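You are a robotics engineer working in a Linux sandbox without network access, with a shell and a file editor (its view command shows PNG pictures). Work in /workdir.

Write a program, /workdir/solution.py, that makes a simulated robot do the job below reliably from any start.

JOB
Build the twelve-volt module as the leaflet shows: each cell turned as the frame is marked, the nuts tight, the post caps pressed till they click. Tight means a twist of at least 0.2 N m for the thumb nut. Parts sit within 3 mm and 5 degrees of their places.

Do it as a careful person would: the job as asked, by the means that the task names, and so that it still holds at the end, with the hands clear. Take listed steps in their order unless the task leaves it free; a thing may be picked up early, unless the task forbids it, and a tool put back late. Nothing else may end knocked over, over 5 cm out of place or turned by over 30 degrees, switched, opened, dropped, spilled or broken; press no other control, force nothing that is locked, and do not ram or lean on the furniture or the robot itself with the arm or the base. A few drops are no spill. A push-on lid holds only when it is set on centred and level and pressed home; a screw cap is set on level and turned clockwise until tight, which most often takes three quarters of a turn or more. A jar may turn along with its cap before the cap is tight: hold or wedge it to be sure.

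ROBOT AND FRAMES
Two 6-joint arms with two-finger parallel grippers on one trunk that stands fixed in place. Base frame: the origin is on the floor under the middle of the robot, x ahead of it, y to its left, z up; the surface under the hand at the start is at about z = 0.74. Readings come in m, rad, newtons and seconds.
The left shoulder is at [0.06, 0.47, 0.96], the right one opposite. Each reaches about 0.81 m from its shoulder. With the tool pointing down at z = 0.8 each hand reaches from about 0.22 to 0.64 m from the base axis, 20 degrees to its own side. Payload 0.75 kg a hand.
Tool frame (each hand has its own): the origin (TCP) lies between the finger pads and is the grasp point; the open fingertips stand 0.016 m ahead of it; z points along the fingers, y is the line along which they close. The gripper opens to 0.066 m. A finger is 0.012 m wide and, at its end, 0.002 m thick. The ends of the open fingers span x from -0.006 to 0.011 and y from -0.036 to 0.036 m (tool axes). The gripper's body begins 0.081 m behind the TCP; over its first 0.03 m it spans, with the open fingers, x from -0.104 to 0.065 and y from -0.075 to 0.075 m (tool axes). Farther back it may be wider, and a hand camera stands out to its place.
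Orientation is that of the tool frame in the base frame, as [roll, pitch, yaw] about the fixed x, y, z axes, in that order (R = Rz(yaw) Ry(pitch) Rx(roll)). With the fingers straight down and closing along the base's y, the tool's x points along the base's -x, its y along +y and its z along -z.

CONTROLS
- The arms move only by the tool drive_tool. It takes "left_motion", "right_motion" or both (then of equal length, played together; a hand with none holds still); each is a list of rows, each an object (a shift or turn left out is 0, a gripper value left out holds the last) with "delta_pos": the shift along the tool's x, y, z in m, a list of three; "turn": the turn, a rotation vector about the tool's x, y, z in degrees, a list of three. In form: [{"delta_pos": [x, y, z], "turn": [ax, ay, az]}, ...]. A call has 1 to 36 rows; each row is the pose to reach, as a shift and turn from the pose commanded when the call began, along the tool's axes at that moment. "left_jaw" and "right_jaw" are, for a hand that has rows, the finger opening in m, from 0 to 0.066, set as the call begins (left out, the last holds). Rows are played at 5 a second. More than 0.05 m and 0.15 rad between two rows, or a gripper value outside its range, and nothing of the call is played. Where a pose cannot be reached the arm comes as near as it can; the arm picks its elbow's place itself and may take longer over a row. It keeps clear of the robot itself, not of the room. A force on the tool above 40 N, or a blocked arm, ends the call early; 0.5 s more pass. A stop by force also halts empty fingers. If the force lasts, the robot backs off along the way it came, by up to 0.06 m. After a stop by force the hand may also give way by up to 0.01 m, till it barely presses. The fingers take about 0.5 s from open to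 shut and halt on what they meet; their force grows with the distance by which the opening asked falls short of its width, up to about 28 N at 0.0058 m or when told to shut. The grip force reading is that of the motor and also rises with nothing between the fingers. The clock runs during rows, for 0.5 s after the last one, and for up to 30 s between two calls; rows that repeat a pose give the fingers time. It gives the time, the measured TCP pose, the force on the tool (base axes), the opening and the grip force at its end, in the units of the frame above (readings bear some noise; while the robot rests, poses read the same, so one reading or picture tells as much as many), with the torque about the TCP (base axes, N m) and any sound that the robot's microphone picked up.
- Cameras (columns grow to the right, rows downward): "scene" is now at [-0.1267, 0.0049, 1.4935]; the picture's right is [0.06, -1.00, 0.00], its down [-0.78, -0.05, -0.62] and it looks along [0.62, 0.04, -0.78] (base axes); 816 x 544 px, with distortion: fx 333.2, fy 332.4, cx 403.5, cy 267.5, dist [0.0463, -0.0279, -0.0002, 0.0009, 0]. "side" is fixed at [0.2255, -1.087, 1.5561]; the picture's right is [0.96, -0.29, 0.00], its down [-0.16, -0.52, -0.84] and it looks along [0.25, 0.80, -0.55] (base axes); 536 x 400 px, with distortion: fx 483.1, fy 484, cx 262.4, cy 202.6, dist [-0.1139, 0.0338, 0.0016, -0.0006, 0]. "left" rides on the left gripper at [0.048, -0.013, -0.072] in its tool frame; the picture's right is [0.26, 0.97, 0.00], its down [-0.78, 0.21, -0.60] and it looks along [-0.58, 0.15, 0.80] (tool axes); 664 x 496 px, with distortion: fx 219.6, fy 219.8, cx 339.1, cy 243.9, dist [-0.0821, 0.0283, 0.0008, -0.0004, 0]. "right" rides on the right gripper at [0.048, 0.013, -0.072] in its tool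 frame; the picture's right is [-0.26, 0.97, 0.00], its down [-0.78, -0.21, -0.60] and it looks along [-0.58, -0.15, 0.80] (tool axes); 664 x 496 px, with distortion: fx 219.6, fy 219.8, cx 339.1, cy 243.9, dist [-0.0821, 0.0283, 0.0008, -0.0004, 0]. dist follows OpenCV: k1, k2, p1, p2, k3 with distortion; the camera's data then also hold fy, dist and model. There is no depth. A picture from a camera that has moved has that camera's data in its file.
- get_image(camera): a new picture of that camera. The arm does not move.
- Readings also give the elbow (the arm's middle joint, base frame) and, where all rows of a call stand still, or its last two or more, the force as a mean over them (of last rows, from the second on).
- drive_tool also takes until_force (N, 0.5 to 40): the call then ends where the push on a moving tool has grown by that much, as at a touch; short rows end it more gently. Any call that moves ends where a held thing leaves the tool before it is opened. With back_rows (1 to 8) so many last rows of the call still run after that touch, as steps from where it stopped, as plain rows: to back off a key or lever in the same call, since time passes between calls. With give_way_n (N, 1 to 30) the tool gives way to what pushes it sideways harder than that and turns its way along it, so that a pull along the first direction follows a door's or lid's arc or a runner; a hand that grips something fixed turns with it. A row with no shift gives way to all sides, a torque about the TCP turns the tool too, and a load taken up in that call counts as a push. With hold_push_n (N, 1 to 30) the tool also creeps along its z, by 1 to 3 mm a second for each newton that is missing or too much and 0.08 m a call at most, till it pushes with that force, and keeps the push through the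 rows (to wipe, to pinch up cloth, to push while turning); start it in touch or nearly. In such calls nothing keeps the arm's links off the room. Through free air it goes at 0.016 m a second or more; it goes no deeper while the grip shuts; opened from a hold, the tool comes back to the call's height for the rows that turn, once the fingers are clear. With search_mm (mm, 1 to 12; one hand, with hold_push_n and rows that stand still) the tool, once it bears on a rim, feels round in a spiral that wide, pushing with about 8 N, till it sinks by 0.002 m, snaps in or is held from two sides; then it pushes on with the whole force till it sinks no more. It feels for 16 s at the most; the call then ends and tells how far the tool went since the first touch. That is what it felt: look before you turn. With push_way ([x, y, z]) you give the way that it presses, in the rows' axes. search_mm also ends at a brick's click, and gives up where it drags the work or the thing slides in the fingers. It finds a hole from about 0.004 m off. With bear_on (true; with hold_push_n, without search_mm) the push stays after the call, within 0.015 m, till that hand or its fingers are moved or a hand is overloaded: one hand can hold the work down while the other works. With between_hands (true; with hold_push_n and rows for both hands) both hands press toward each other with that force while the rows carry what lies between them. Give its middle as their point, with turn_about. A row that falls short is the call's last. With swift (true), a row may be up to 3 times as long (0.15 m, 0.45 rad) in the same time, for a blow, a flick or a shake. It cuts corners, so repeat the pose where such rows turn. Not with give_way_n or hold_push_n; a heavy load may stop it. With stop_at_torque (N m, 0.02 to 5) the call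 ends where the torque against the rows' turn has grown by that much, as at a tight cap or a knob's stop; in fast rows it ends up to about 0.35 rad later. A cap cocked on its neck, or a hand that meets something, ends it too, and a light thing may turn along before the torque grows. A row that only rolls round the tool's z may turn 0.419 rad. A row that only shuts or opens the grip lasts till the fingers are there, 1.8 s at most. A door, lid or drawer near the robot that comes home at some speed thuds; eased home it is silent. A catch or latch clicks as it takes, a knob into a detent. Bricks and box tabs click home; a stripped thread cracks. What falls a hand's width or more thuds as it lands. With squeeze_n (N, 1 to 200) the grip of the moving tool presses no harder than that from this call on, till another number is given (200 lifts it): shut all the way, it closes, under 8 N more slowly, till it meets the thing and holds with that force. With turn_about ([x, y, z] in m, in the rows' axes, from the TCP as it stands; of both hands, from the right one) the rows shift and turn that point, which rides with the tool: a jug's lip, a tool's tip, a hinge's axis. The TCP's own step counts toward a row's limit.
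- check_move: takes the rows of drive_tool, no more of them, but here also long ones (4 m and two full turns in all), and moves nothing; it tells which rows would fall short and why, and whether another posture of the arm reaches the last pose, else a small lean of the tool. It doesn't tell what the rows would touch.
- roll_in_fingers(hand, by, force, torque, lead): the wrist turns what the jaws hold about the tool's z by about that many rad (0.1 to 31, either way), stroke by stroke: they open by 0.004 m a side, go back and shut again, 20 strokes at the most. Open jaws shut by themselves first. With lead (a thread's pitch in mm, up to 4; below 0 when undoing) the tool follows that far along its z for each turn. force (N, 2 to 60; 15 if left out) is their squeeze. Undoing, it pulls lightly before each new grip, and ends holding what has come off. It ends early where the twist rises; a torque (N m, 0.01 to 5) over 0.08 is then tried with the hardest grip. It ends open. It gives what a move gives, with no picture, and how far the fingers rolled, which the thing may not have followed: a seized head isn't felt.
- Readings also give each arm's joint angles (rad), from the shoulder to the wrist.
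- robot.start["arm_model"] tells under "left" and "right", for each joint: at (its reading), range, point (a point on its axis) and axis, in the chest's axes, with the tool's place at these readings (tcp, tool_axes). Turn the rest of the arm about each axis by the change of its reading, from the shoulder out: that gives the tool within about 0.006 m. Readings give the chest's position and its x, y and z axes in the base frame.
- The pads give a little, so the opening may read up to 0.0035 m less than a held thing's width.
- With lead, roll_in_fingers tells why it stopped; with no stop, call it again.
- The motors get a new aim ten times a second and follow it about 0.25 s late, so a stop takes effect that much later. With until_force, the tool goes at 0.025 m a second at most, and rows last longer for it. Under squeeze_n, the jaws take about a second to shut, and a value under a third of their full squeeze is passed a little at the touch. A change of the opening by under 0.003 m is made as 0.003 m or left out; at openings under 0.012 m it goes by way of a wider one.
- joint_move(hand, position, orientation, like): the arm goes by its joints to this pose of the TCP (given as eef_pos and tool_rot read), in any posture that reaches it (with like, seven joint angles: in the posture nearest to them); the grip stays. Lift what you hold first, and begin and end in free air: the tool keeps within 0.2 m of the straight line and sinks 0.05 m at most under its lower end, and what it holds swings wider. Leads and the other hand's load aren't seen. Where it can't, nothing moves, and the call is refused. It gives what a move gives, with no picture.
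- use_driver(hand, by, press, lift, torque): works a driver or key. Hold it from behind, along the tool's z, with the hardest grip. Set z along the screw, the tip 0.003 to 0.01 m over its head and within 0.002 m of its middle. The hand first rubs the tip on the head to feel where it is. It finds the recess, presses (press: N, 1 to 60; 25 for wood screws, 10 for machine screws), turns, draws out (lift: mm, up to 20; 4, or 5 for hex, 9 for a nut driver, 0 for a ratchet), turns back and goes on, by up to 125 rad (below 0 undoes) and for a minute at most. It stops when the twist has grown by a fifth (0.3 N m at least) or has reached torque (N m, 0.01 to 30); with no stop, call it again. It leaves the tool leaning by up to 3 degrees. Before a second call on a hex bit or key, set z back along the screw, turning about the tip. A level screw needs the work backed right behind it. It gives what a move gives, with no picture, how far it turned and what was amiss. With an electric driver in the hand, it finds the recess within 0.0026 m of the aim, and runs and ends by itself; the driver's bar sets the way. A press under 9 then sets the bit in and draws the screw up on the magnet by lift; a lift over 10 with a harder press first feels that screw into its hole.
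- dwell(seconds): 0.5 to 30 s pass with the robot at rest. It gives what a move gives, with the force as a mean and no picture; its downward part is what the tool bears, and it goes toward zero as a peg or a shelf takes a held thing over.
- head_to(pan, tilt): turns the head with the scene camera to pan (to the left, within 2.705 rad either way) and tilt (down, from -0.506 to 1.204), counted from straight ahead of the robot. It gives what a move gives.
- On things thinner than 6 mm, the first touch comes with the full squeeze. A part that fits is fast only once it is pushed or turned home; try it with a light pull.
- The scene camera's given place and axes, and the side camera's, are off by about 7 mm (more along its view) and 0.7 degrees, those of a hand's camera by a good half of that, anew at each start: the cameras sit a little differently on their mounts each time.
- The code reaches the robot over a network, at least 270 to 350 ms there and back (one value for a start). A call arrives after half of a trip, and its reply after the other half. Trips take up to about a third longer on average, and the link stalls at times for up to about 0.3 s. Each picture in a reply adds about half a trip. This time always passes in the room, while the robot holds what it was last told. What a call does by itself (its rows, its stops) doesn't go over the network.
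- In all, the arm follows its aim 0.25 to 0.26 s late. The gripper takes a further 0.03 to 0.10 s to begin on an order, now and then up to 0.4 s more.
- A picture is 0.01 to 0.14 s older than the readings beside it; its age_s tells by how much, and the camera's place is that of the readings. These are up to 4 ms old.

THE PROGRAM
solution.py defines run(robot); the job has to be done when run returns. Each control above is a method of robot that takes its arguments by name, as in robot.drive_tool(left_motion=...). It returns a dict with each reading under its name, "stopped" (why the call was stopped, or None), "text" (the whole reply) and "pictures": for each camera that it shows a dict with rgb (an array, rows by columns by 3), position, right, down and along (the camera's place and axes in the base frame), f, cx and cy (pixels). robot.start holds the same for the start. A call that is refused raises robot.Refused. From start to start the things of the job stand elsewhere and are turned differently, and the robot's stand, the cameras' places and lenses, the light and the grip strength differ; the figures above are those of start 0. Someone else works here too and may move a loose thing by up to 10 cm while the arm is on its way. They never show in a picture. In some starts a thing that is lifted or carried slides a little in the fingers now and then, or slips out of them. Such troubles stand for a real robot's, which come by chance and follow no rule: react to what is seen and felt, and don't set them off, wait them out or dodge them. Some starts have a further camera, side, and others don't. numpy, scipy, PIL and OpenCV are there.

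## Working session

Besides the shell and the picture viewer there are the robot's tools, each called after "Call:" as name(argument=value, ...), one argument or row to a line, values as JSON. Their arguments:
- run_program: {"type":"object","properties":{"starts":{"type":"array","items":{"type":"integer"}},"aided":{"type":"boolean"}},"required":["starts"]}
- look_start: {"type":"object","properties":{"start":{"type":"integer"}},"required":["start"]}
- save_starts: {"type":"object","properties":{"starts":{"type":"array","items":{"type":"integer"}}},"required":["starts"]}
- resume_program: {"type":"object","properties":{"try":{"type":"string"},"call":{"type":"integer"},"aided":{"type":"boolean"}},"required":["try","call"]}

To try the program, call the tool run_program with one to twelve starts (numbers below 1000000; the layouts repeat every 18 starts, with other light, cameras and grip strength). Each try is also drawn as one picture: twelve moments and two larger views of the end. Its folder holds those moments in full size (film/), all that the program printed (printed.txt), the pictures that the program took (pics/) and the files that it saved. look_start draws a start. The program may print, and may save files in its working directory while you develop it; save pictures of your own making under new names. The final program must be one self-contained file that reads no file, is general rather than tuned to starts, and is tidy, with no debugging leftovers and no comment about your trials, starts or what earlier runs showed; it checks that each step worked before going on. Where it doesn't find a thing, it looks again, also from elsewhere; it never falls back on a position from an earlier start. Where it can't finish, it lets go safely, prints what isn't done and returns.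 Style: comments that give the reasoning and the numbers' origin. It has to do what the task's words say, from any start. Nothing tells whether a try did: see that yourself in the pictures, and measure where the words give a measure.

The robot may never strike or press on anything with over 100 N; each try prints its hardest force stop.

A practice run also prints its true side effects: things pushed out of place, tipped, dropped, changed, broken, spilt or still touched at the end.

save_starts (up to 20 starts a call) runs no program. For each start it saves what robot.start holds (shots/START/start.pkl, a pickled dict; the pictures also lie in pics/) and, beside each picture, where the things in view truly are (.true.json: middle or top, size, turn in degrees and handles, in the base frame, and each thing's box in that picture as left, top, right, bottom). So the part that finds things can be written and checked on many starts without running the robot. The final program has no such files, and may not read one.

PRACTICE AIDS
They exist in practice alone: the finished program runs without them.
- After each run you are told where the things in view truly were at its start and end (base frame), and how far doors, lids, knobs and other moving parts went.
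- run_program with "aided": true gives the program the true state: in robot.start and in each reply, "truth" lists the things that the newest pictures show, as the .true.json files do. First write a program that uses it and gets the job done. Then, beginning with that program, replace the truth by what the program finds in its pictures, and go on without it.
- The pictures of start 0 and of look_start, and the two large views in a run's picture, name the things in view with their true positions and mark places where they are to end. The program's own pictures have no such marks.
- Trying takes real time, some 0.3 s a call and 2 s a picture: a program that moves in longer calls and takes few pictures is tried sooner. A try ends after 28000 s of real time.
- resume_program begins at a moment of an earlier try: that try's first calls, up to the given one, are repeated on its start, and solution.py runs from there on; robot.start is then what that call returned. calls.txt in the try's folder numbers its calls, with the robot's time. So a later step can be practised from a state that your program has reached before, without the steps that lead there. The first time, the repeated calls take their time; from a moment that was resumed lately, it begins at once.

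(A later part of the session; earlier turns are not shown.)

```bash
cd /workdir; cat src/g_handling.py src/h_job.py
```

```text
# ------------------------------------------------------------------ taking and carrying

# Points on the hand, for keeping it clear of things. The body's box is the task's; the camera
# is taken as a cube of 24 mm round its place on either hand.
FINGER_POINTS = np.concatenate([edge_points(corners, spacing * MM) for corners, spacing in zip(FINGER, (5, 12, 12))])
FINGER_POINTS = FINGER_POINTS[np.unique(np.round(FINGER_POINTS / (2 * MM)), axis=0, return_index=True)[1]]
BODY_POINTS = MM * np.concatenate([
    edge_points(np.array(list(itertools.product((-104, 65), (-75, 75), (-81, -150))), float), 15),
    list(itertools.product(np.linspace(-104, 65, 10), np.linspace(-75, 75, 9), [-81])),
    list(itertools.product((36, 48, 60), (-25, -8, 8, 25), (-60, -72)))])
PAD = np.array([1.0, 0, 12]) * MM       # where the pads bear: the fingers toe in, so near the tips
WIDE = 0.066
HANDOVER = np.array([0.33, -0.02, TABLE])   # both hands reach this from above
STORE = np.array([0.32, 0.36, TABLE])       # left of where the frame will stand


def hand_points(width):
    finger = FINGER_POINTS + [0, width / 2, 0]
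    return np.concatenate([finger, finger * [1, -1, 1], BODY_POINTS])


# For each kind: where the pads may bear (mm), the tool's yaws on it (degrees), the width there
# (mm), and a cost. A cell is taken 15 mm deep at most, as the finger has to fit the 12 mm gap
# to its neighbour in the frame. The frame is taken by its middle divider.
ROUND = range(0, 360, 15)
GRIPS = {
    'frame': [((7.45, 0, 30), (0,), 11.4, 0)]
    + [((-45.5, y, 36), (90, -90), 4, 60 + abs(y)) for y in (-64, -18, 18, 64)],
    'link': [((0, 0, 7), (90, -90), 19, 0), ((0, 0, 8), (0, 180), 16, 15)],
    'nut': [((0, 0, 13), ROUND, 24, 0)],
    **dict.fromkeys(('red cap', 'black cap'), [((0, 0, 15), ROUND, 22, 0)]),
    **dict.fromkeys(CELLS, [((x, 0, 71), (0, 180), 34, 2 * abs(x)) for x in (0, -12, 12, -24, 24)]),
}


class Grasp:
    """The tool's pose on a thing, the thing's width there, and the opening to come in with."""

    def __init__(self, local, width, cost):
        self.local, self.width, self.cost = local, width, cost
        self.opening = width + 16 * MM


@functools.lru_cache(maxsize=None)
def grasps_of(kind):
    """All ways to take this kind of thing: from above, or pitched about the closing line."""
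    grasps = []
    for point, yaws, width, cost in GRIPS[kind]:
        for yaw, pitch in itertools.product(yaws, [0] + list(range(-60, 0, 10)) + list(range(10, 66, 5))):
            R = rot_z(yaw * DEG) @ rot_y(-pitch * DEG) @ DOWN
            T = pose(R, np.array(point) * MM - R @ PAD)
            # The tips stay 3 mm over the mat, or over a link's tabs.
            lowest = apply(T, FINGER[0])[:, 2].min() - (1.6 * MM if kind == 'link' and cost else 0)
            # Pitched backwards, the body's long side hangs low and the camera sees little.
            grasps.append(Grasp(shifted(T, [0, 0, max(0, 3 * MM - lowest)]), width * MM,
                                cost + abs(pitch) + 40 * (pitch < 0)))
    return grasps


def backed(T, distance):
    """T drawn back half along the fingers and half upwards."""
    way = [0, 0, 1] - T[:3, 2]
    return shifted(T, distance * way / norm(way))


def raised(T, height):
    return shifted(T, [0, 0, height])


class Handling(Bench):
    """Moves that keep clear of what is known to stand on the bench."""

    def room(self, points, enough, *but):
        """The least distance from these points to anything on the bench, up to enough."""
        return min([enough] + [thing.gap(points, enough) for thing in self.things(*but)])

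    def travel(self, arm, goal, **options):
        """Up, across and down, at the least height at which hand and load pass over everything."""
        start, points = arm.tool, hand_points(max(arm.width, options.get('jaw', 0)))
        if arm.held:
            points = np.r_[points, apply(arm.held.local, arm.held.shape.cage)]
        for height in np.arange(min(start[2, 3], goal[2, 3]), 1.1, 0.015):
            ends = [raised(T, max(0, height - T[2, 3])) for T in (start, goal)]
            way = (apply(T, points) for T in ends[:1] + arm.line(*ends, 0.015))
            if all(p[:, 2].min() > TABLE + 0.02 and self.room(p, 0.02) == 0.02 for p in way):
                break
        corners = [end for end, T in zip(ends, (start, goal)) if end[2, 3] > T[2, 3] + 2 * MM]
        arm.move(*corners, goal, **options)

    def stand_aside(self, arm):
        """Out of the other arm's way."""
        side = np.sign(arm.shoulder[1])
        if side * arm.tool[1, 3] < 0.3:
            self.travel(arm, hand_pose((0.32, 0.34 * side, 0.94), -0.4 * side))

    def park(self):
        """Both arms out of the head's view of the bench."""
        for arm in self.arms:
            goal = hand_pose((0.25, 0.55 * np.sign(arm.shoulder[1]), 1.05))
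            if norm(goal[:3, 3] - arm.tool[:3, 3]) > 0.03:
                if arm.tool[2, 3] < 0.98:
                    arm.move(raised(arm.tool, 1.0 - arm.tool[2, 3]))
                arm.jump(goal)

    def plan_grasp(self, arm, thing, usable=lambda grasp: True, spare=6 * MM):
        """The best grasp that the arm reaches with room for the open hand, or None."""
        level = upright(*thing.place, yaw_of(thing.T))
        rated = []
        for grasp in grasps_of(thing.kind):
            T = level @ grasp.local
            if usable(grasp) and arm.reaches(T, spare):
                q = arm.readings_for(T)
                rated.append((grasp.cost + 3 * abs(q[5]) + 5 * abs(q[3])
                              + 1e3 * max(0, norm(arm.wrist(T)) - 0.58), grasp))
        for _, grasp in sorted(rated, key=lambda pair: pair[0]):
            T, points = level @ grasp.local, hand_points(grasp.opening)
            if apply(T, BODY_POINTS)[:, 2].min() < TABLE + 0.012:
                continue
            way = np.concatenate([apply(backed(T, d), points) for d in (0, 0.02, 0.04, 0.06)])
            if min(self.room(way, 5 * MM, thing, self.tray), thing.gap(way, 5 * MM) + 2 * MM) >= 5 * MM:
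                return grasp
        return None

    def grip(self, arm, thing, grasp, fine=False):
        """Looks, comes down on the thing and shuts the jaws on it."""
        find = self.find_frame if thing is self.frame else functools.partial(self.find, thing=thing)
        self.stand_aside(self.arms[arm is self.left])
        self.travel(arm, backed(thing.T @ grasp.local, 0.07), jaw=grasp.opening)
        for back, tolerance in ((0.035, 0.03), (0, 6 * MM)):
            change = find(arm, arm.look())
            if change > tolerance or not arm.reaches(thing.T @ grasp.local):
                raise Moved(f'the {thing.kind} stands elsewhere')
            arm.move(backed(thing.T @ grasp.local, back), pace=0.02,
                     within=None if back else (1.2 if fine else 2.5) * MM)
        say('   at grasp', thing.kind, difference(arm.tool, thing.T @ grasp.local) * [1e3, 1e3, 1e3, 57, 57, 57])  # DEV
        reply = arm.jaws(0)
        say('   shut', arm.width, reply[arm.name + '_gripper_force'])  # DEV
        if not -4.5 * MM < arm.width - grasp.width < 2.5 * MM:
            self.let_go(arm, grasp.opening)
            raise Setback(f'the jaws missed the {thing.kind}')

    def take(self, arm, thing, grasp, fine=False):
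        self.grip(arm, thing, grasp, fine)
        # The jaws centre it and line it up; along the pads it sits where it stood.
        thing.local = inv(grasp.local)
        thing.local[[0, 2], 3] = apply(inv(arm.tool), thing.place)[[0, 2]]
        self.loose.remove(thing)
        arm.held = thing

    def let_go(self, arm, opening, back=0.04):
        arm.held = None
        arm.jaws(opening)
        arm.move(backed(arm.tool, back), pace=0.02)

    def free_spot(self, arm, thing, grasp, usable, keep_clear=()):
        """A pose on the mat where the arm can set the thing and the left hand take it upright."""
        places = np.array(list(itertools.product(np.arange(0.28, 0.6, 0.02), np.arange(-0.1, 0.72, 0.02), [TABLE])))
        places = places[norm(places - self.left.shoulder) < 0.62]
        # The left hand keeps the spot free where the right one hands things over.
        if arm is self.left:
            places = places[norm(places - HANDOVER) > 0.14]
        else:
            keep_clear = ()
        wish = HANDOVER if arm is self.right else thing.place if thing.kind in CELLS else STORE
        half = (thing.shape.high - thing.shape.low)[:2].min() / 2
        for place in places[np.argsort(norm(places - wish))]:
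            if depth_in(self.area, place) < half + 0.018 or self.room(place[None], half + 0.03, thing) < half + 0.03:
                continue
            poses = [upright(*place, yaw) for yaw in np.arange(0, 2 * np.pi, np.pi / 12)]
            poses = [T for T in poses if arm.reaches(T @ grasp.local, 0.012)]
            for T in sorted(poses, key=lambda T: np.abs(arm.readings_for(T @ grasp.local)[[3, 5]]).sum()):
                cage = apply(T, thing.shape.cage)
                if (depth_in(self.area, cage).min() > 0.018 and self.room(cage, 0.03, thing) == 0.03
                        and all(other.gap(cage, 0.035) == 0.035 for other in keep_clear)
                        and self.room(apply(T @ grasp.local, hand_points(grasp.opening)), 0.012, thing) == 0.012):
                    before, thing.T = thing.T, T
                    fits = self.plan_grasp(self.left, thing, usable, 0.018)
                    thing.T = before
                    if fits:
                        return T
        return None

    def set_down(self, arm, spot, grasp):
        thing = arm.held
        self.travel(arm, raised(spot @ inv(thing.local), 0.022))
        self.find_held(arm, arm.look())
        # 2 mm beyond the mat, which the soft joints turn into a newton or so.
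        arm.follow([raised(spot @ inv(thing.local), -2 * MM)], pace=0.012, free=False)
        T = arm.tool @ thing.local
        say('   set down', thing.kind, difference(T, spot) * [1e3, 1e3, 1e3, 57, 57, 57])  # DEV
        thing.T = upright(*T[:2, 3], TABLE, yaw_of(T))
        self.loose.append(thing)
        self.let_go(arm, grasp.opening)

    def bring_near(self, thing, usable, keep_clear=()):
        """Carries a thing to where the left hand can take it from straight above."""
        for arm in self.arms:
            grasp = self.plan_grasp(arm, thing)
            spot = grasp and self.free_spot(arm, thing, grasp, usable, keep_clear)
            if spot is not None:
                say('bring', thing.kind, arm.name, grasp.cost, thing.place * 1e3, '->', spot[:3, 3] * 1e3)  # DEV
                self.take(arm, thing, grasp)
                self.set_down(arm, spot, grasp)
                return
        raise Setback(f'neither hand gets at the {thing.kind}')


# ------------------------------------------------------------------ the job

# The parts' places on the frame, in the leaflet's order. The marked strip reads + - + - from
# the left, and each cell has that terminal towards it, so the posts end up at the front corners.
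SLOTS = (1.5 * PITCH, 0.5 * PITCH, -0.5 * PITCH, -1.5 * PITCH)
NEAR, FAR = SLOT_X - STUD_X, SLOT_X + STUD_X
LINKS = ((FAR, PITCH), (NEAR, 0), (FAR, -PITCH))
TAB = 1.5 * MM
STEPS = (
    [(kind, upright(SLOT_X, y, FLOOR, yaw)) for kind, y, yaw in
     zip(('red-post cell', 'cell', 'cell', 'black-post cell'), SLOTS, (np.pi, 0, np.pi, 0))]
    + [('link', upright(x, y, FLOOR + PAD_TOP)) for x, y in LINKS]
    + [('nut', upright(x, y + side * PITCH / 2, FLOOR + PAD_TOP + TAB)) for x, y in LINKS for side in (1, -1)]
    + [('red cap', upright(NEAR, SLOTS[0], FLOOR + PAD_TOP)), ('black cap', upright(NEAR, SLOTS[3], FLOOR + PAD_TOP))])
# How far above its seat a part first meets what guides it: the slot's rim, a stud or a post.
ENTRY = {**dict.fromkeys(CELLS, WALL_TOP - FLOOR), 'link': STUD_TOP - PAD_TOP, 'nut': STUD_TOP - PAD_TOP - TAB,
         **dict.fromkeys(('red cap', 'black cap'), POST_TOP - PAD_TOP)}


def from_above(grasp):
    """Whether a grasp is the plain upright one, with which a part can be fitted."""
    return grasp.cost == 0


class Job(Handling):

    def prepare(self):
        """Finds the things, and lets each hand learn its own errors on the frame."""
        self.park()
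        self.robot.head_to(pan=0.0, tilt=0.87)
        self.survey()
        if not self.frame:
            raise Setback('the frame is not to be seen')
        from_head = self.frame.place
        for arm in self.arms:
            side = np.sign(arm.shoulder[1])
            # Leant back a little, the camera has plain mat behind the fingertips.
            arm.jump(hand_pose((0.36, 0.3 * side, 0.95), lean=(0, 10 * DEG, 0)))
            arm.calibrate_camera()
            # Views from three sides and slants tell the six joints' offsets apart.
            for ahead, aside, height, yaw, slant in ((-0.1, 0.08, 0.17, -35, 20), (-0.03, 0.1, 0.16, -85, 15),
                                                     (-0.13, 0.02, 0.14, 15, 25)):
                place = self.frame.place + [ahead, side * aside, height]
                place -= (place - arm.shoulder) * [1, 1, 0] * max(0, 1 - 0.68 / norm((place - arm.shoulder)[:2]))
                lean = rot_z(side * yaw * DEG) @ [0, -slant * DEG, 0]
                self.travel(arm, arm.leant_into_reach(hand_pose(place, side * yaw * DEG, lean)), jaw=WIDE)
                self.find_frame(arm, arm.look())
            self.stand_aside(arm)
        say('offsets', self.left.offsets * 1e3, self.right.offsets * 1e3, np.sqrt(np.diag(self.belief)) * 1e3)  # DEV
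        shift = (self.frame.place - from_head) * [1, 1, 0]
        say('shift', shift * 1e3)  # DEV
        # The head's camera is off by 2 cm at most; more means that the frame was moved meanwhile.
        if norm(shift) < 0.03:
            self.scene_shift = shift
            self.area[:, 2] -= self.area[:, :2] @ shift[:2]
            for thing in self.things(self.frame):
                thing.T = shifted(thing.T, shift)

    # ---- the frame

    def workable(self, T, spare):
        """Whether the left hand can stand upright over every terminal of a frame at T."""
        return all(self.left.reaches(hand_pose(apply(T, (x, y, 0.155)), -1.0), spare)
                   for x in (NEAR, FAR) for y in SLOTS[::3])

    def plan_slide(self, direct):
        """A way for the frame to a workable place, and the loose things that stand in it."""
        start, plans = upright(*self.frame.place[:2], TABLE, yaw_of(self.frame.T)), []
        box = self.frame.shape
        corners = np.array(list(itertools.product(*zip(box.low, box.high))))
        others = self.things(self.frame, *self.fitted)
        cages = [apply(inv(start), apply(thing.T, thing.shape.cage))[:, :2] for thing in others]

        def gaps(places):
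            moves = (places - start[:3, 3]) @ start[:3, :2]
            return np.array([np.maximum(box.low[:2] - (cage - moves[:, None]), cage - moves[:, None] - box.high[:2]).max(2).min()
                             for cage in cages])

        wanted = np.minimum(0.02, gaps(start[None, :3, 3]) - 3 * MM)
        for x, y in itertools.product(np.arange(0.33, 0.46, 0.015), np.arange(0.16, 0.3, 0.01)):
            goal = pose(start[:3, :3], (x, y, TABLE))
            # Its right side has to leave the strip free that both hands reach.
            outline = apply(goal, corners)
            if not self.workable(goal, 0.018) or outline[:, 1].min() < 0.04 or depth_in(self.area, outline).min() < 0.012:
                continue
            for via in [[(x, start[1, 3], TABLE)]] + [[]] * direct:
                stops = np.array([start[:3, 3]] + via + [goal[:3, 3]])
                way = np.concatenate([np.linspace(a, b, int(norm(b - a) / 0.015) + 2) for a, b in zip(stops, stops[1:])])
                blocking = [thing for thing, tight in zip(others, gaps(way) < wanted) if tight]
                if self.tray not in blocking:
                    cost = norm(np.diff(stops, axis=0)).sum() + sum(0.3 if thing.kind in CELLS else 0.1 for thing in blocking)
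                    plans.append((cost + 0.5 * abs(x - 0.38), [pose(start[:3, :3], p) for p in way], blocking))
        if not plans:
            raise Setback('there is no way to slide the frame within reach')
        return min(plans, key=lambda plan: plan[0])[1:]

    def slide_frame(self):
        """Draws the frame to where the left hand reaches all of it; as it stands, no hand does."""
        for _ in range(12):
            if self.workable(self.frame.T, 6 * MM) and self.frame.place[1] > 0.1:
                return
            grasps = [self.plan_grasp(arm, self.frame) for arm in self.arms]
            # If the right hand has to begin, the frame comes towards the robot first.
            way, blocking = self.plan_slide(direct=grasps[0] is not None)
            blocking += [thing for thing in self.loose if 'cap' in thing.kind and thing.place[1] < 0.1]
            say('slide', self.frame.place * 1e3, '->', way[-1][:3, 3] * 1e3, len(way), [t.kind for t in blocking])  # DEV
            if blocking:
                self.bring_near(blocking[0], from_above, [Thing('frame', T) for T in way[::-2]])
                continue
            options = [(arm, grasp, list(itertools.takewhile(lambda T: arm.reaches(T @ grasp.local, 0.006), way)))
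                       for arm, grasp in zip(self.arms, grasps) if grasp]
            # Taken off its middle, the frame turns as it slides: so only far enough for a better hold.
            options = [(arm, grasp, part[:5] if grasp.width < 0.01 else part) for arm, grasp, part in options]
            if not options:
                raise Setback('neither hand gets at the frame')
            self.drag(*max(options, key=lambda option: len(option[2]) - option[1].cost / 100))
        raise Setback('the frame does not come within reach')

    def drag(self, arm, grasp, way):
        say('drag', arm.name, grasp.cost, way[-1][:3, 3] * 1e3)  # DEV
        self.grip(arm, self.frame, grasp)
        goals = [T @ grasp.local for T in way[2::2] + way[-1:]]
        arm.follow(goals, pace=0.02, free=False)
        # The soft joints trail by some centimetres under the 15 to 20 N that it takes.
        lag = (goals[-1] - arm.tool)[:3, 3] * [1, 1, 0]
        say('   lag', difference(goals[-1], arm.tool) * [1e3, 1e3, 1e3, 57, 57, 57], arm.width)  # DEV
        if arm.reaches(shifted(goals[-1], lag)):
            arm.follow([shifted(goals[-1], lag)], pace=0.015, free=False)
        arm.drive([arm.angles - arm.play(arm.angles).mean(0)])
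        say('   lag', difference(goals[-1], arm.tool) * [1e3, 1e3, 1e3, 57, 57, 57], arm.width)  # DEV
        T = arm.tool @ inv(grasp.local)
        self.set_frame(upright(*T[:2, 3], TABLE, yaw_of(T)))
        self.landmark = None
        self.let_go(arm, grasp.opening, 0.08)
        self.find_frame(arm, arm.look())

    # ---- the parts

    def fetch(self, kind, seat):
        """Ends with a part of this kind upright in the left hand."""
        for _ in range(3):
            stock = [thing for thing in self.loose if thing.kind == kind]
            if not stock:
                raise Setback(f'no {kind} is to be seen')
            stock.sort(key=lambda thing: norm(thing.place - self.left.shoulder))
            for thing in stock:
                grasp = self.plan_grasp(self.left, thing, from_above)
                if grasp:
                    say('take', kind, thing.place * 1e3)  # DEV
                    return self.take(self.left, thing, grasp, fine=True), grasp
            self.bring_near(stock[0], from_above)
        raise Setback(f'the {kind} does not come within reach')

    def over(self, seat, height):
        """The tool's pose that holds the part this high over its seat."""
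        thing = self.left.held
        T = self.frame.T @ raised(seat, height)
        # Where the part may be turned, the jaws close along the cells, clear of the links.
        turn = wrap(yaw_of(self.frame.T) - np.pi / 2 - yaw_of(pose((T @ inv(thing.local))[:3, :3] @ DOWN)))
        if thing.shape.period:
            turn = thing.shape.period * np.round(turn / thing.shape.period)
        return T @ upright(0, 0, 0, turn) @ inv(thing.local)

    def line_up(self, seat):
        arm = self.left
        entry = ENTRY[arm.held.kind]
        self.travel(arm, self.over(seat, entry + 0.03))
        for k in range(6):
            view = arm.look()
            if self.find_frame(arm, view) > 0.02:
                raise Moved('the frame stands elsewhere')
            self.find_held(arm, view)
            goal = self.over(seat, entry + 7 * MM)
            miss = difference(arm.tool @ arm.held.local, goal @ arm.held.local)
            say('   line up', miss * [1e3, 1e3, 1e3, 57, 57, 57])  # DEV
            if k and norm(miss[:2]) < 1.0 * MM and norm(miss[3:]) < 1.0 * DEG:
                return
            arm.move(goal, pace=0.015)

    def height(self, seat):
        """How far the held part is over its seat."""
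        return apply(inv(self.frame.T @ seat), (self.left.tool @ self.left.held.local)[:3, 3])[2]

    def fit(self, kind, seat):
        self.slide_frame()
        _, grasp = self.fetch(kind, seat)
        arm, thing = self.left, self.left.held
        self.line_up(seat)
        checkpoint(self, 'lined')  # DEV
        self.engage(seat, grasp)

    def engage(self, seat, grasp):
        arm, thing = self.left, self.left.held
        reply = arm.follow([self.over(seat, -4 * MM)], pace=0.008, free=False)
        say('   down', self.height(seat) * 1e3, reply['left_force'], arm.width)  # DEV
        arm.look()
        thing.local = seat
        thing.T = self.frame.T @ seat
        self.fitted.append(thing)
        self.landmark = None
        self.let_go(arm, grasp.width + 5 * MM, 0.04)
        self.find_frame(arm, arm.look())
```

```bash
cd /workdir; cat dev/devtools.py dev/main1.py dev/exp2.py dev/rl.py dev/util.py dev/viz.py dev/t7.py dev/t6.py; ls runs/009_start5; cat runs/009_start5/say.txt
```

```text
# ---- development harness (prepended in dev builds only)
import pickle, time, os, sys, traceback
import numpy as np
np.set_printoptions(precision=2, suppress=True, linewidth=200)
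LOG, CALLS, CLOCK, REPLIES = [], [0], [0.0], []
SAY = [None]
def say(*a):
    line = '[%3d %6.1f] ' % (CALLS[0], CLOCK[0]) + ' '.join(('%.3f' % x if isinstance(x, float) else str(x)) for x in a)
    if SAY[0]: SAY[0].write(line + '\n'); SAY[0].flush()
    else: print(line)
class Spy:
    """Wraps the robot: counts calls, records replies."""
    def __init__(self, robot):
        self._robot, self.start, self.Refused = robot, robot.start, robot.Refused
        self.truth = robot.start.get('truth'); self.cpu = time.process_time()
    def __getattr__(self, name):
        if name.startswith('_'): raise AttributeError(name)
        f = getattr(self._robot, name)
        def call(**kw):
            think = time.process_time() - self.cpu
            r = f(**kw); CALLS[0] += 1; CLOCK[0] = r.get('time', CLOCK[0])
            slim = {k: v for k, v in r.items() if k not in ('pictures',)}
            slim['pictures'] = {c: {k: v for k, v in p.items() if k != 'rgb'} for c, p in (r.get('pictures') or {}).items()}
            REPLIES.append(dict(call=CALLS[0], name=name, kw=kw, reply=slim, think=think))
            if r.get('truth') and name == 'get_image': self.truth = r['truth']
            if r.get('stopped'): say('STOPPED', name, r['stopped'])
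            extra = [l for l in r['text'].split('\n') if name != 'get_image' and not l.startswith(('time:', 'left_', 'right_', 'chest', 'head pan', 'left joints', 'right joints', 'truth'))]
            if extra: say('TEXT', name, ' | '.join(extra)[:700])
            self.cpu = time.process_time()
            return r
        return call
    def __getstate__(self): return {}
def dump():
    pickle.dump(dict(log=LOG, replies=REPLIES), open('log.pkl', 'wb'))
def snapshot(job):
    th=job.things()+[a.held for a in job.arms if a.held]
    ix=lambda t: None if t is None else th.index(t)
    return dict(things=[dict(t.__dict__) for t in th], frame=ix(job.frame), tray=ix(job.tray), loose=[ix(t) for t in job.loose], fitted=[ix(t) for t in job.fitted],
        job={k:v for k,v in job.__dict__.items() if k not in('robot','left','right','arms','frame','tray','loose','fitted')},
        arms=[({k:v for k,v in a.__dict__.items() if k not in('robot','held')},ix(a.held)) for a in job.arms], call=CALLS[0])
def restore(robot,d):
    job=Job.__new__(Job); job.robot=robot; job.__dict__.update(d['job']); th=[]
    for t in d['things']: x=Thing.__new__(Thing); x.__dict__.update(t); th.append(x)
    g=lambda i: None if i is None else th[i]
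    job.frame,job.tray,job.loose,job.fitted=g(d['frame']),g(d['tray']),[g(i) for i in d['loose']],[g(i) for i in d['fitted']]; arms=[]
    for a,h in d['arms']: x=Arm.__new__(Arm); x.__dict__.update(a); x.robot=robot; x.held=g(h); arms.append(x)
    job.left,job.right=job.arms=tuple(arms); CALLS[0]=d['call']
    return job
def checkpoint(job,tag):
    if not SAY[0]: return
    os.makedirs('ck',exist_ok=True); pickle.dump(snapshot(job),open('ck_%d.pkl'%CALLS[0],'wb')); say('CHECKPOINT',tag,len(job.fitted))
def truth_now(job,kinds=None):
    return [(t['name'][:9],t['centre'],t['yaw'],t['tilt']) for t in job.robot.truth or [] if not kinds or any(k in t['name'] for k in kinds)]
def harness(robot,body,resume=None):
    SAY[0]=open('say.txt','w'); spy=Spy(robot)
    try:
        job=restore(spy,pickle.load(open(resume,'rb'))) if resume else Job(spy)
        body(job); print('ended well at',CLOCK[0],CALLS[0])
    except BaseException as e:
        say(traceback.format_exc()); print('FAILED',repr(e)[:200],CLOCK[0],CALLS[0])
    dump()
def body(job):
    job.prepare(); checkpoint(job,'prepared')
    for kind,seat in STEPS[:4]:
        for attempt in range(3):
            try:
                job.fit(kind,seat); break
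            except Moved as e:
                say('MOVED',e)
                if job.left.held: raise
        say('truth',truth_now(job,['cell','frame'])); checkpoint(job,'step')
def run(robot): harness(robot,body)
from util import *; import pickle,os
from lib import *
np.set_printoptions(precision=1,suppress=True,linewidth=200)
class Run:
    def __init__(s,name):
        s.dir=f'/workdir/runs/{name}'; d=pickle.load(open(s.dir+'/log.pkl','rb')); s.log=d['log']; s.rep={r['call']:r for r in d['replies']}
        calls=[c for c,r in s.rep.items() if r['name']=='get_image']; fs=sorted(f for f in glob.glob(s.dir+'/pics/*.png') if not os.path.basename(f).startswith('000'))
        fs.sort(key=lambda f:int(os.path.basename(f).split('_')[0])); s.files=dict(zip(calls[::-1],fs[::-1])); s.looks={l['call']:l for l in s.log if l['what'] in('look','scene')}
    def view(s,call):
        l=s.looks[call]; v=View(load(s.files[call]),l['camera'])
        if 'tool' in l: v.hide_fingers(l['tool'],l['width'])
        return v
    def fits(s,call): return [l for l in s.log if l['what']=='fit' and l['call']==call]
    def truth(s,call): return s.rep[call]['reply'].get('truth') or []
class FakeRobot: start=pickle.load(open('/workdir/shots/0/start.pkl','rb'))
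ARM={n:Arm(FakeRobot,n) for n in('left','right')}
import json,cv2,numpy as np,glob
np.set_printoptions(precision=4,suppress=True,linewidth=180)
def load(f):
    f=f[:-4] if f.endswith('.png') else f
    d=json.load(open(f+'.json')); d={k:(np.array(v) if isinstance(v,list) else v) for k,v in d.items()}
    d['rgb']=cv2.imread(f+'.png')[...,::-1].copy(); return d
def crop(im,x0,y0,x1,y1,s,grid=20,flip=False):
    c=cv2.resize(np.ascontiguousarray(im[y0:y1,x0:x1,::-1]),None,fx=s,fy=s,interpolation=cv2.INTER_CUBIC)
    if grid:
        for x in range(-(-x0//grid)*grid,x1,grid):
            X=int((x-x0+.5)*s); cv2.line(c,(X,0),(X,8),(0,0,255),1); cv2.putText(c,str(x),(X-12,20),0,0.4,(0,0,255),1)
            for y in range(-(-y0//grid)*grid,y1,grid): cv2.circle(c,(X,int((y-y0+.5)*s)),1,(0,0,255),-1)
        for y in range(-(-y0//grid)*grid,y1,grid):
            Y=int((y-y0+.5)*s); cv2.putText(c,str(y),(0,Y+4),0,0.4,(0,0,255),1)
    return c
def tile(ims,cols):
    h=max(i.shape[0] for i in ims); w=max(i.shape[1] for i in ims)
    ims=[cv2.copyMakeBorder(i,0,h-i.shape[0],0,w-i.shape[1],0) for i in ims]
    while len(ims)%cols: ims.append(np.zeros_like(ims[0]))
    return np.vstack([np.hstack(ims[i:i+cols]) for i in range(0,len(ims),cols)])
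from scipy.spatial.transform import Rotation as Rot
from scipy.optimize import least_squares
def proj(pic,Pc):
    Pc=np.atleast_2d(Pc); x=Pc[:,0]/Pc[:,2]; y=Pc[:,1]/Pc[:,2]; k1,k2,p1,p2,k3=pic['dist']; r=x*x+y*y; g=1+r*(k1+r*(k2+r*k3))
    return np.c_[pic['f']*(x*g+2*p1*x*y+p2*(r+2*x*x))+pic['cx'],pic['fy']*(y*g+p1*(r+2*y*y)+2*p2*x*y)+pic['cy']]
def camR(pic):
    return Rot.from_matrix(np.c_[pic['right'],pic['down'],pic['along']]).as_matrix()
def ortho(pic,z=.74,x0=.15,x1=.95,y0=-.8,y1=.8,res=.004):
    xs=np.arange(x1,x0,-res); ys=np.arange(y1,y0,-res); X,Y=np.meshgrid(xs,ys,indexing='ij')
    P=np.stack([X,Y,np.full_like(X,z)],-1).reshape(-1,3)
    uv=proj(pic,(P-pic['position'])@camR(pic)).reshape(*X.shape,2).astype('f4')
    return cv2.remap(pic['rgb'],uv[...,0],uv[...,1],cv2.INTER_LINEAR)
def truth(s):
    T={}
    for f in glob.glob(f'/workdir/shots/{s}/pics/*.true.json'):
        for t in json.load(open(f))['things']: T[(t['name'],tuple(t['centre']))]=t
    return list(T.values())
import cv2,numpy as np
def overlay(view,fits,s=3,pad=15,box=None):
    pts=np.concatenate([f.debug[0] for f in fits if hasattr(f,'debug')] or [np.array([[330,240.]])])
    x0,y0=np.maximum(pts.min(0)-pad,0).astype(int); x1,y1=np.minimum(pts.max(0)+pad,view.size).astype(int)
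    if box: x0,y0,x1,y1=box
    if s>20: s=s/max(x1-x0,y1-y0)
    im=view.rgb[y0:y1,x0:x1,::-1].copy(); h=view.hidden[y0:y1,x0:x1]>0; im[h]=im[h]*.7+np.array([60,0,40])
    im=cv2.resize(im,None,fx=s,fy=s,interpolation=cv2.INTER_CUBIC)
    for f in fits:
        if not hasattr(f,'debug'): continue
        for p,c in zip(f.debug[0],f.debug[1]):
            q=tuple(np.round(((p-[x0,y0]+.5)*s-.5)*8).astype(int))
            cv2.circle(im,q,18,(0,0,0) if c else (255,0,255),-1,cv2.LINE_AA,3); cv2.circle(im,q,8,(255,255,255) if c else (255,0,255),-1,cv2.LINE_AA,3)
    return im
from t6 import *
import lib,sys
out=[]
lib.say=lambda *a: None
class Dry(Job):
    def take(s,arm,thing,grasp,fine=False): s.loose.remove(thing); arm.held=thing; thing.local=inv(grasp.local); out.append('%s%d:%s'%(arm.name[0],pitch(grasp)+.5,thing.kind[:5]))
    def set_down(s,arm,spot,grasp): t=arm.held; arm.held=None; t.T=spot; s.loose.append(t); out[-1]+='>(%d,%d)'%tuple(spot[:2,3]*100)
    def drag(s,arm,grasp,way): s.set_frame(way[-1]); out.append('DRAG%s%d(%d,%d)'%(arm.name[0],pitch(grasp)+.5,*way[-1][:2,3]*100))
for s in map(int,sys.argv[1:]) if sys.argv[1:] else range(18):
    b=world(s,Dry); t0=time.time(); out.clear()
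    b.area=np.array([[-1,0,.29 if s%2 else .25],[1,0,-.95],[0,1,-.62],[0,-1,-.7]])
    try:
        for kind,seat in STEPS:
            b.slide_frame(); b.fetch(kind,seat); t=b.left.held; b.left.held=None; t.local=seat; t.T=b.frame.T@seat; b.fitted.append(t); out.pop()
    except Setback as e: out.append('FAIL '+str(e))
    print(s,'%.1fs'%(time.time()-t0),' '.join(o for o in out if not('nut' in o or 'link' in o) or 'FAIL' in o),set(o.split('>')[1] for o in out if '>' in o and ('nut' in o or 'link' in o)))
from t3 import *; import lib
class R:
    def __init__(s,st): s.start=st
def world(s,cls=None):
    st=pickle.load(open(f'../shots/{s}/start.pkl','rb')); b=(cls or Handling)(R(st)); T=[Thing(*tpose(t)) for t in truth(s)]
    b.frame=[t for t in T if t.kind=='frame'][0]; b.loose=[t for t in T if t.kind!='frame']
    N=np.array([t.place for t in T if t.kind=='nut']); y=[yaw_of(t.T) for t in T if t.kind=='nut'][0]
    b.tray=Thing('tray',upright(*N.mean(0)[:2],TABLE,wrap(y,np.pi/2)))
    b.area=mat_area(View(st['pictures']['scene']))
    return b
def pitch(g): return np.degrees(np.arccos(-g.local[2,2]))
if __name__=='__main__':
  for s in range(18):
    b=world(s); t0=time.time(); o=''
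    for t in b.things(b.tray):
        G=[(a.name[0],b.plan_grasp(a,t)) for a in b.arms]; G=[(n,g) for n,g in G if g]
        o+=' %s:%s'%(t.kind[0]+('c' if 'cap' in t.kind else ''),'/'.join('%s%d%s'%(n,pitch(g)+.5,'' if abs(g.cost-pitch(g))<1 else '+%d'%(g.cost-pitch(g)+.5)) for n,g in G) or 'NONE(%.2f,%.2f,%d)'%(*t.place[:2],yaw_of(t.T)/DEG))
    print(s,'%.1fs'%(time.time()-t0),o)
calls.txt
ck
ck_30.pkl
ck_82.pkl
ck_87.pkl
film
film.png
log.pkl
pics
printed.txt
say.txt
solution.py
[  4    6.7]    seen frame 0.780 [555.11 133.38 740.  ] True
[  4    6.7]    seen frame 0.176 [789.52 -32.07 739.99] True
[  4    6.7]    seen frame 0.135 [563.8  -88.33 740.  ] True
[  4    6.7]    seen frame 0.119 [516.16  23.1  740.  ] True
[  4    6.7]    seen tray 0.815 [ 526.59 -104.19  739.99] True
[  4    6.7]    seen tray 0.329 [830.75 247.61 740.  ] True
[  4    6.7]    seen tray 0.188 [ 793.32 -473.62  740.  ] True
[  4    6.7]    seen tray 0.174 [ 976.24 -483.68  740.  ] True
[  4    6.7]    seen cell 0.641 [484.85 476.61 740.01] True
[  4    6.7]    seen cell 0.632 [485.   476.62 740.  ] False
[  4    6.7]    seen cell 0.586 [644.5  463.46 740.01] True
[  4    6.7]    seen cell 0.577 [644.7  463.47 740.  ] False
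[  4    6.7]    seen cell 0.576 [539.85 307.62 740.  ] True
[  4    6.7]    seen cell 0.524 [586.77 382.08 740.  ] True
[  4    6.7]    seen cell 0.139 [613.71 425.22 740.01] False
[  4    6.7]    seen cell 0.121 [614.17 430.68 740.  ] False
[  4    6.7]    seen cell 0.068 [498.54 301.14 740.  ] False
[  4    6.7]    seen cell 0.059 [431.09 456.03 740.  ] False
[  4    6.7]    brass red-post cell [0.05 0.05 0.65 0.04]
[  4    6.7]    brass black-post cell [0.03 0.54 0.03]
[  4    6.7]    seen link 0.926 [ 398.19 -184.6   740.  ] True
[  4    6.7]    seen link 0.745 [ 638.33 -262.56  740.  ] True
[  4    6.7]    seen link 0.686 [ 629.24 -160.54  740.  ] True
[  4    6.7]    seen link 0.335 [ 388.79 -171.39  740.  ] False
[  4    6.7]    seen link 0.331 [ 407.27 -197.7   740.  ] False
[  4    6.7]    seen link 0.216 [ 638.63 -246.58  740.  ] False
[  4    6.7]    seen link 0.207 [ 629.63 -180.13  740.  ] False
[  4    6.7]    seen link 0.180 [ 629.47 -283.85  740.  ] False
[  4    6.7]    seen red cap 0.829 [426.95  15.27 740.  ] True
[  4    6.7]    seen red cap 0.437 [421.3   14.93 740.  ] False
[  4    6.7]    seen red cap 0.204 [ 377.82 -169.84  740.  ] True
[  4    6.7]    seen red cap 0.120 [693.03 411.17 740.  ] True
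[  4    6.7]    seen black cap 0.736 [395.62 151.35 740.  ] True
[  4    6.7]    seen black cap 0.221 [ 624.97 -484.55  740.  ] True
[  4    6.7]    seen black cap 0.211 [ 874.67 -491.36  740.01] True
[  4    6.7]    seen black cap 0.158 [643.59 346.43 740.  ] True
[  4    6.7]    seen nut 0.738 [548.08 -52.57 743.99] True
[  4    6.7]    seen nut 0.723 [ 498.68 -104.8   743.99] True
[  4    6.7]    seen nut 0.672 [ 500.95 -154.56  743.99] True
[  4    6.7]    seen nut 0.652 [ 550.36 -102.17  743.99] True
[  4    6.7]    seen nut 0.637 [496.36 -54.65 743.99] True
[  4    6.7]    seen nut 0.551 [ 552.78 -152.41  743.99] True
[  4    6.7]    seen nut 0.173 [533.49 -99.82 743.99] False
[  4    6.7]    seen nut 0.151 [ 572.26 -160.3   743.99] False
[  4    6.7]    seen nut 0.114 [ 484.4  -146.78  743.99] False
[  4    6.7]    seen nut 0.085 [581.   -51.86 743.99] False
[  4    6.7]    seen nut 0.077 [ 584.85 -107.18  744.  ] False
[  4    6.7]    seen nut 0.072 [ 452.41 -134.76  743.99] True
[  4    6.7]    seen nut 0.062 [ 459.78 -114.23  743.99] False
[  4    6.7]    seen nut 0.042 [461.38 -71.79 743.99] False
[  6   15.2] fingers left 0.978 [ 2.1   1.09 -1.12]
[  8   17.4] fingers left 0.985 [ 2.07  1.08 -1.07]
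[ 10   19.4] fingers left 0.964 [ 2.03  1.07 -1.03]
[ 12   22.4]    direct frame 0.457 440 [-0.92 -2.17  0.7  -1.65  1.03  4.25]
[ 12   22.4]    spot 0.030 0.740 0.967 455 [ 2.14 12.81 -0.17 -1.08  0.81  4.6 ]
[ 12   22.4]    learn left [ 0.    0.   -0.16 -1.12  0.77  0.  ] 0.381
[ 14   25.8]    direct frame 0.959 486 [ 1.11  1.57 -2.57  1.45  0.54  0.34]
[ 14   25.8]    learn left [ 1.12  1.55 -2.53  1.42  0.58  0.33] 3.691
[ 16   30.4]    direct frame 0.917 447 [-2.83 -0.73 -0.92 -0.67  0.01 -0.35]
[ 16   30.4]    learn left [-2.25 -0.42 -0.52 -0.37  0.12 -0.32] 1.559
[ 19   35.5] fingers right 0.978 [-4.41  0.15  1.67]
[ 21   37.5] fingers right 1.000 [-4.43  0.13  1.71]
[ 23   39.6] fingers right 0.978 [-4.47  0.14  1.74]
[ 25   43.4]    direct frame 0.383 480 [ 2.1  13.15 -3.61  3.89  2.42 -0.8 ]
[ 25   43.4]    spot 0.030 0.714 0.982 504 [ -5.01 -17.59  -7.55  -0.38   3.57  -2.56]
[ 25   43.4]    learn right [ -5.77 -17.54  -7.4   -0.45   3.68  -2.66] 6.613
[ 27   46.8]    direct frame 0.825 429 [ 0.4  -0.15 -0.64  0.18 -0.53 -0.09]
[ 27   46.8]    learn right [-0.36  0.03  0.32  0.04 -0.22 -0.08] 0.292
[ 29   51.3]    direct frame 0.892 472 [-0.63  0.6   0.88 -0.15  0.57 -0.16]
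[ 29   51.3]    learn right [-0.85  0.73  1.   -0.14  0.44 -0.21] 2.451
[ 30   55.7] offsets [ 0.83  0.55 -2.13  1.23  2.99 68.33] [ 21.43   4.51  -0.46 -37.13 -44.31 -20.2 ] [3.33 4.11 6.33 3.43 4.33 8.73 3.19 3.82 6.73 4.41 5.17 9.21 1.51 1.61 7.18]
[ 30   55.7] shift [-0.41 10.76  0.  ]
[ 30   55.7] CHECKPOINT prepared 0
[ 30   55.7] slide [554.7  144.14 740.76] -> [450. 170. 740.] 9 ['black cap', 'red cap']
[ 30   55.7] bring black cap left 0 [395.21 162.11 740.  ] -> [320. 360. 740.]
[ 32   58.6]    direct black cap 1.000 59 [-0.06 -1.94 -0.17  0.13  0.17 -0.  ]
[ 34   60.8]    direct black cap 0.952 63 [-0.18  0.12  0.15  0.06  0.06  0.  ]
[ 35   62.8]    at grasp black cap [ 0.1   0.43 -0.84  0.07 -0.06  0.2 ]
[ 36   64.2]    shut 0.022 21.600
[ 38   67.5]    held black cap 1.000 26 [-0.65 -0.03 -0.52 -0.51 -0.69 -0.01]
[ 39   69.8]    set down black cap [ 1.4  -0.86  0.71 -0.34 -0.42  0.09]
[ 41   73.1] slide [554.7  144.14 740.76] -> [450. 170. 740.] 9 ['red cap']
[ 41   73.1] bring red cap left 0 [426.54  26.03 740.  ] -> [360. 400. 740.]
[ 43   76.8]    direct red cap 0.970 99 [-0.36 -1.93  1.55  0.2  -0.28  0.03]
[ 45   79.0]    direct red cap 0.980 99 [ 0.29  0.1  -0.48  0.14  0.16  0.04]
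[ 46   81.1]    at grasp red cap [-0.02 -0.45 -0.67  0.   -0.03 -0.14]
[ 47   82.6]    shut 0.022 22.200
[ 49   86.9]    held red cap 0.760 50 [-1.58  0.49  6.48  0.43 11.46 -0.06]
[ 50   89.2]    set down red cap [ 1.69  1.56 -0.98  0.01 -0.03  0.63]
[ 52   92.5] slide [554.7  144.14 740.76] -> [450. 170. 740.] 9 []
[ 52   92.5] drag left 10 [450. 170. 740.]
[ 54   95.9]    direct frame 0.792 332 [ 0.19 -2.55 -0.17  0.69  0.24  0.29]
[ 54   95.9]    learn left [-0.54 -1.98  0.59  0.55  0.66  0.14] 7.376
[ 56   98.2]    direct frame 0.711 291 [ 0.34  0.19  0.21  0.21 -0.09  0.04]
[ 56   98.2]    learn left [-0.01 -0.98  0.49  0.66  0.44  0.12] 5.763
[ 57  100.3]    at grasp frame [-0.39 -1.42 -0.19 -0.22  0.15 -0.13]
[ 58  101.7]    shut 0.011 22.100
[ 59  104.8]    lag [-6.17 -5.47  2.69  0.22  0.59 -1.32] 0.011
[ 61  107.6]    lag [ 0.14 -4.83  2.6  -0.11 -0.05 -1.88] 0.011
[ 64  111.1]    direct frame 0.439 367 [-1.91 -0.43 -0.11  0.33 -0.41  0.08]
[ 64  111.1]    spot 0.030 0.665 0.826 385 [10.51 -3.    0.15  0.41  0.48  0.2 ]
[ 64  111.1]    learn left [0.   0.   0.15 0.41 0.48 0.  ] 3.069
[ 64  111.1] take red-post cell [539.44 318.38 740.  ]
[ 66  114.0]    direct red-post cell 0.970 165 [ 2.6  -3.28  0.1  -0.1   0.11  0.35]
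[ 68  116.2]    direct red-post cell 0.943 159 [ 0.04  0.21 -0.2   0.03 -0.15  0.05]
[ 69  118.3]    at grasp red-post cell [ 0.12 -0.26 -0.66 -0.01 -0.04  0.16]
[ 70  119.8]    shut 0.034 22.400
[ 72  122.2]    direct frame 0.898 305 [ 1.33 -0.23 -1.01 -0.33 -0.68 -0.12]
[ 72  122.2]    held red-post cell 0.919 136 [-0.1  -0.27  0.29  0.1  -0.38  0.13]
[ 72  122.2]    line up [-4.95  3.84 16.1   0.95  1.56 -0.26]
[ 74  124.5]    direct frame 0.848 282 [-0.41  0.09  0.56  0.01 -0.16  0.04]
[ 74  124.5]    held red-post cell 0.926 136 [-0.08  0.05  0.05 -0.02 -0.05  0.03]
[ 74  124.5]    line up [-3.37  0.13 -6.04  0.3   1.12 -0.07]
[ 76  126.7]    direct frame 0.859 283 [ 0.32 -0.32 -0.15 -0.    0.23  0.  ]
[ 76  126.7]    held red-post cell 0.926 136 [ 0.01 -0.03  0.01  0.02  0.01 -0.01]
[ 76  126.7]    line up [-1.95  1.68 -3.48  0.43  0.17 -0.07]
[ 78  128.8]    direct frame 0.869 282 [-0.15  0.07  0.06 -0.   -0.16 -0.04]
[ 78  128.8]    held red-post cell 0.926 136 [ 0.01  0.05  0.   -0.03  0.01  0.02]
[ 78  128.8]    line up [-0.27  1.14  0.29  0.32  0.32 -0.02]
[ 80  130.9]    direct frame 0.866 283 [ 0.14  0.02 -0.1   0.03  0.18  0.04]
[ 80  130.9]    held red-post cell 0.926 136 [ 0.01  0.01 -0.01 -0.01  0.01 -0.  ]
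[ 80  130.9]    line up [-0.7   1.37 -0.48  0.16 -0.09 -0.05]
[ 82  133.1]    direct frame 0.864 287 [-0.14  0.22 -0.03 -0.07 -0.25 -0.1 ]
[ 82  133.1]    held red-post cell 0.934 136 [-0.02  0.01 -0.03 -0.01 -0.02  0.  ]
[ 82  133.1]    line up [-0.38  0.31 -2.73  0.07  0.35  0.06]
[ 82  133.1] CHECKPOINT lined 0
[ 83  136.3]    down 0.609 [2.7, -2.2, 15.8] 0.034
[ 87  140.4]    direct frame 0.869 475 [-0.06 -0.19  0.68  0.15  0.36  0.1 ]
[ 87  140.4]    learn left [ 0.    0.    0.12  0.15 -0.05 -0.  ] 0.233
[ 87  140.4] truth [('module fr', [0.458, 0.171, 0.762], -103.0, 0), ('red-post ', [0.481, 0.236, 0.802], -103.0, 0), ('two-stud ', [0.587, 0.389, 0.79], 108.0, 0), ('two-stud ', [0.646, 0.472, 0.79], -88.0, 0), ('black-pos', [0.485, 0.485, 0.793], -93.0, 0)]
[ 87  140.4] CHECKPOINT step 1
[ 87  140.4] take cell [586.36 392.84 740.  ]
[ 89  143.5]    direct cell 0.940 150 [ 3.36 -2.6   0.33 -0.1   0.19  0.86]
[ 91  145.6]    direct cell 0.891 147 [ 0.13  0.13 -0.29  0.1  -0.37  0.07]
[ 96  153.3]    at grasp cell [-1.08  1.48 -0.77  0.14  0.25  0.23]
[ 97  154.8]    shut 0.034 21.700
[ 98  156.9] STOPPED drive_tool stopped in row 6 (left hand): the arm was blocked; the commanded pose is now the measured one
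[ 98  156.9] TEXT drive_tool stops so far: 1 | stopped in row 6 (left hand): the arm was blocked; the commanded pose is now the measured one
[ 98  156.9] Traceback (most recent call last):
  File "solution.py", line 1629, in harness
    body(job); print('ended well at',CLOCK[0],CALLS[0])
    ~~~~^^^^^
  File "solution.py", line 1638, in body
    job.fit(kind,seat); break
    ~~~~~~~^^^^^^^^^^^
  File "solution.py", line 1589, in fit
    self.line_up(seat)
    ~~~~~~~~~~~~^^^^^^
  File "solution.py", line 1568, in line_up
    self.travel(arm, self.over(seat, entry + 0.03))
    ~~~~~~~~~~~^^^^^^^^^^^^^^^^^^^^^^^^^^^^^^^^^^^^
  File "solution.py", line 1282, in travel
    arm.move(*corners, goal, **options)
    ~~~~~~~~^^^^^^^^^^^^^^^^^^^^^^^^^^^
  File "solution.py", line 935, in move
    raise Setback(f'the {self.name} arm stopped: {stopped}')
<run_path>.Setback: the left arm stopped: stopped in row 6 (left hand): the arm was blocked; the commanded pose is now the measured one
```

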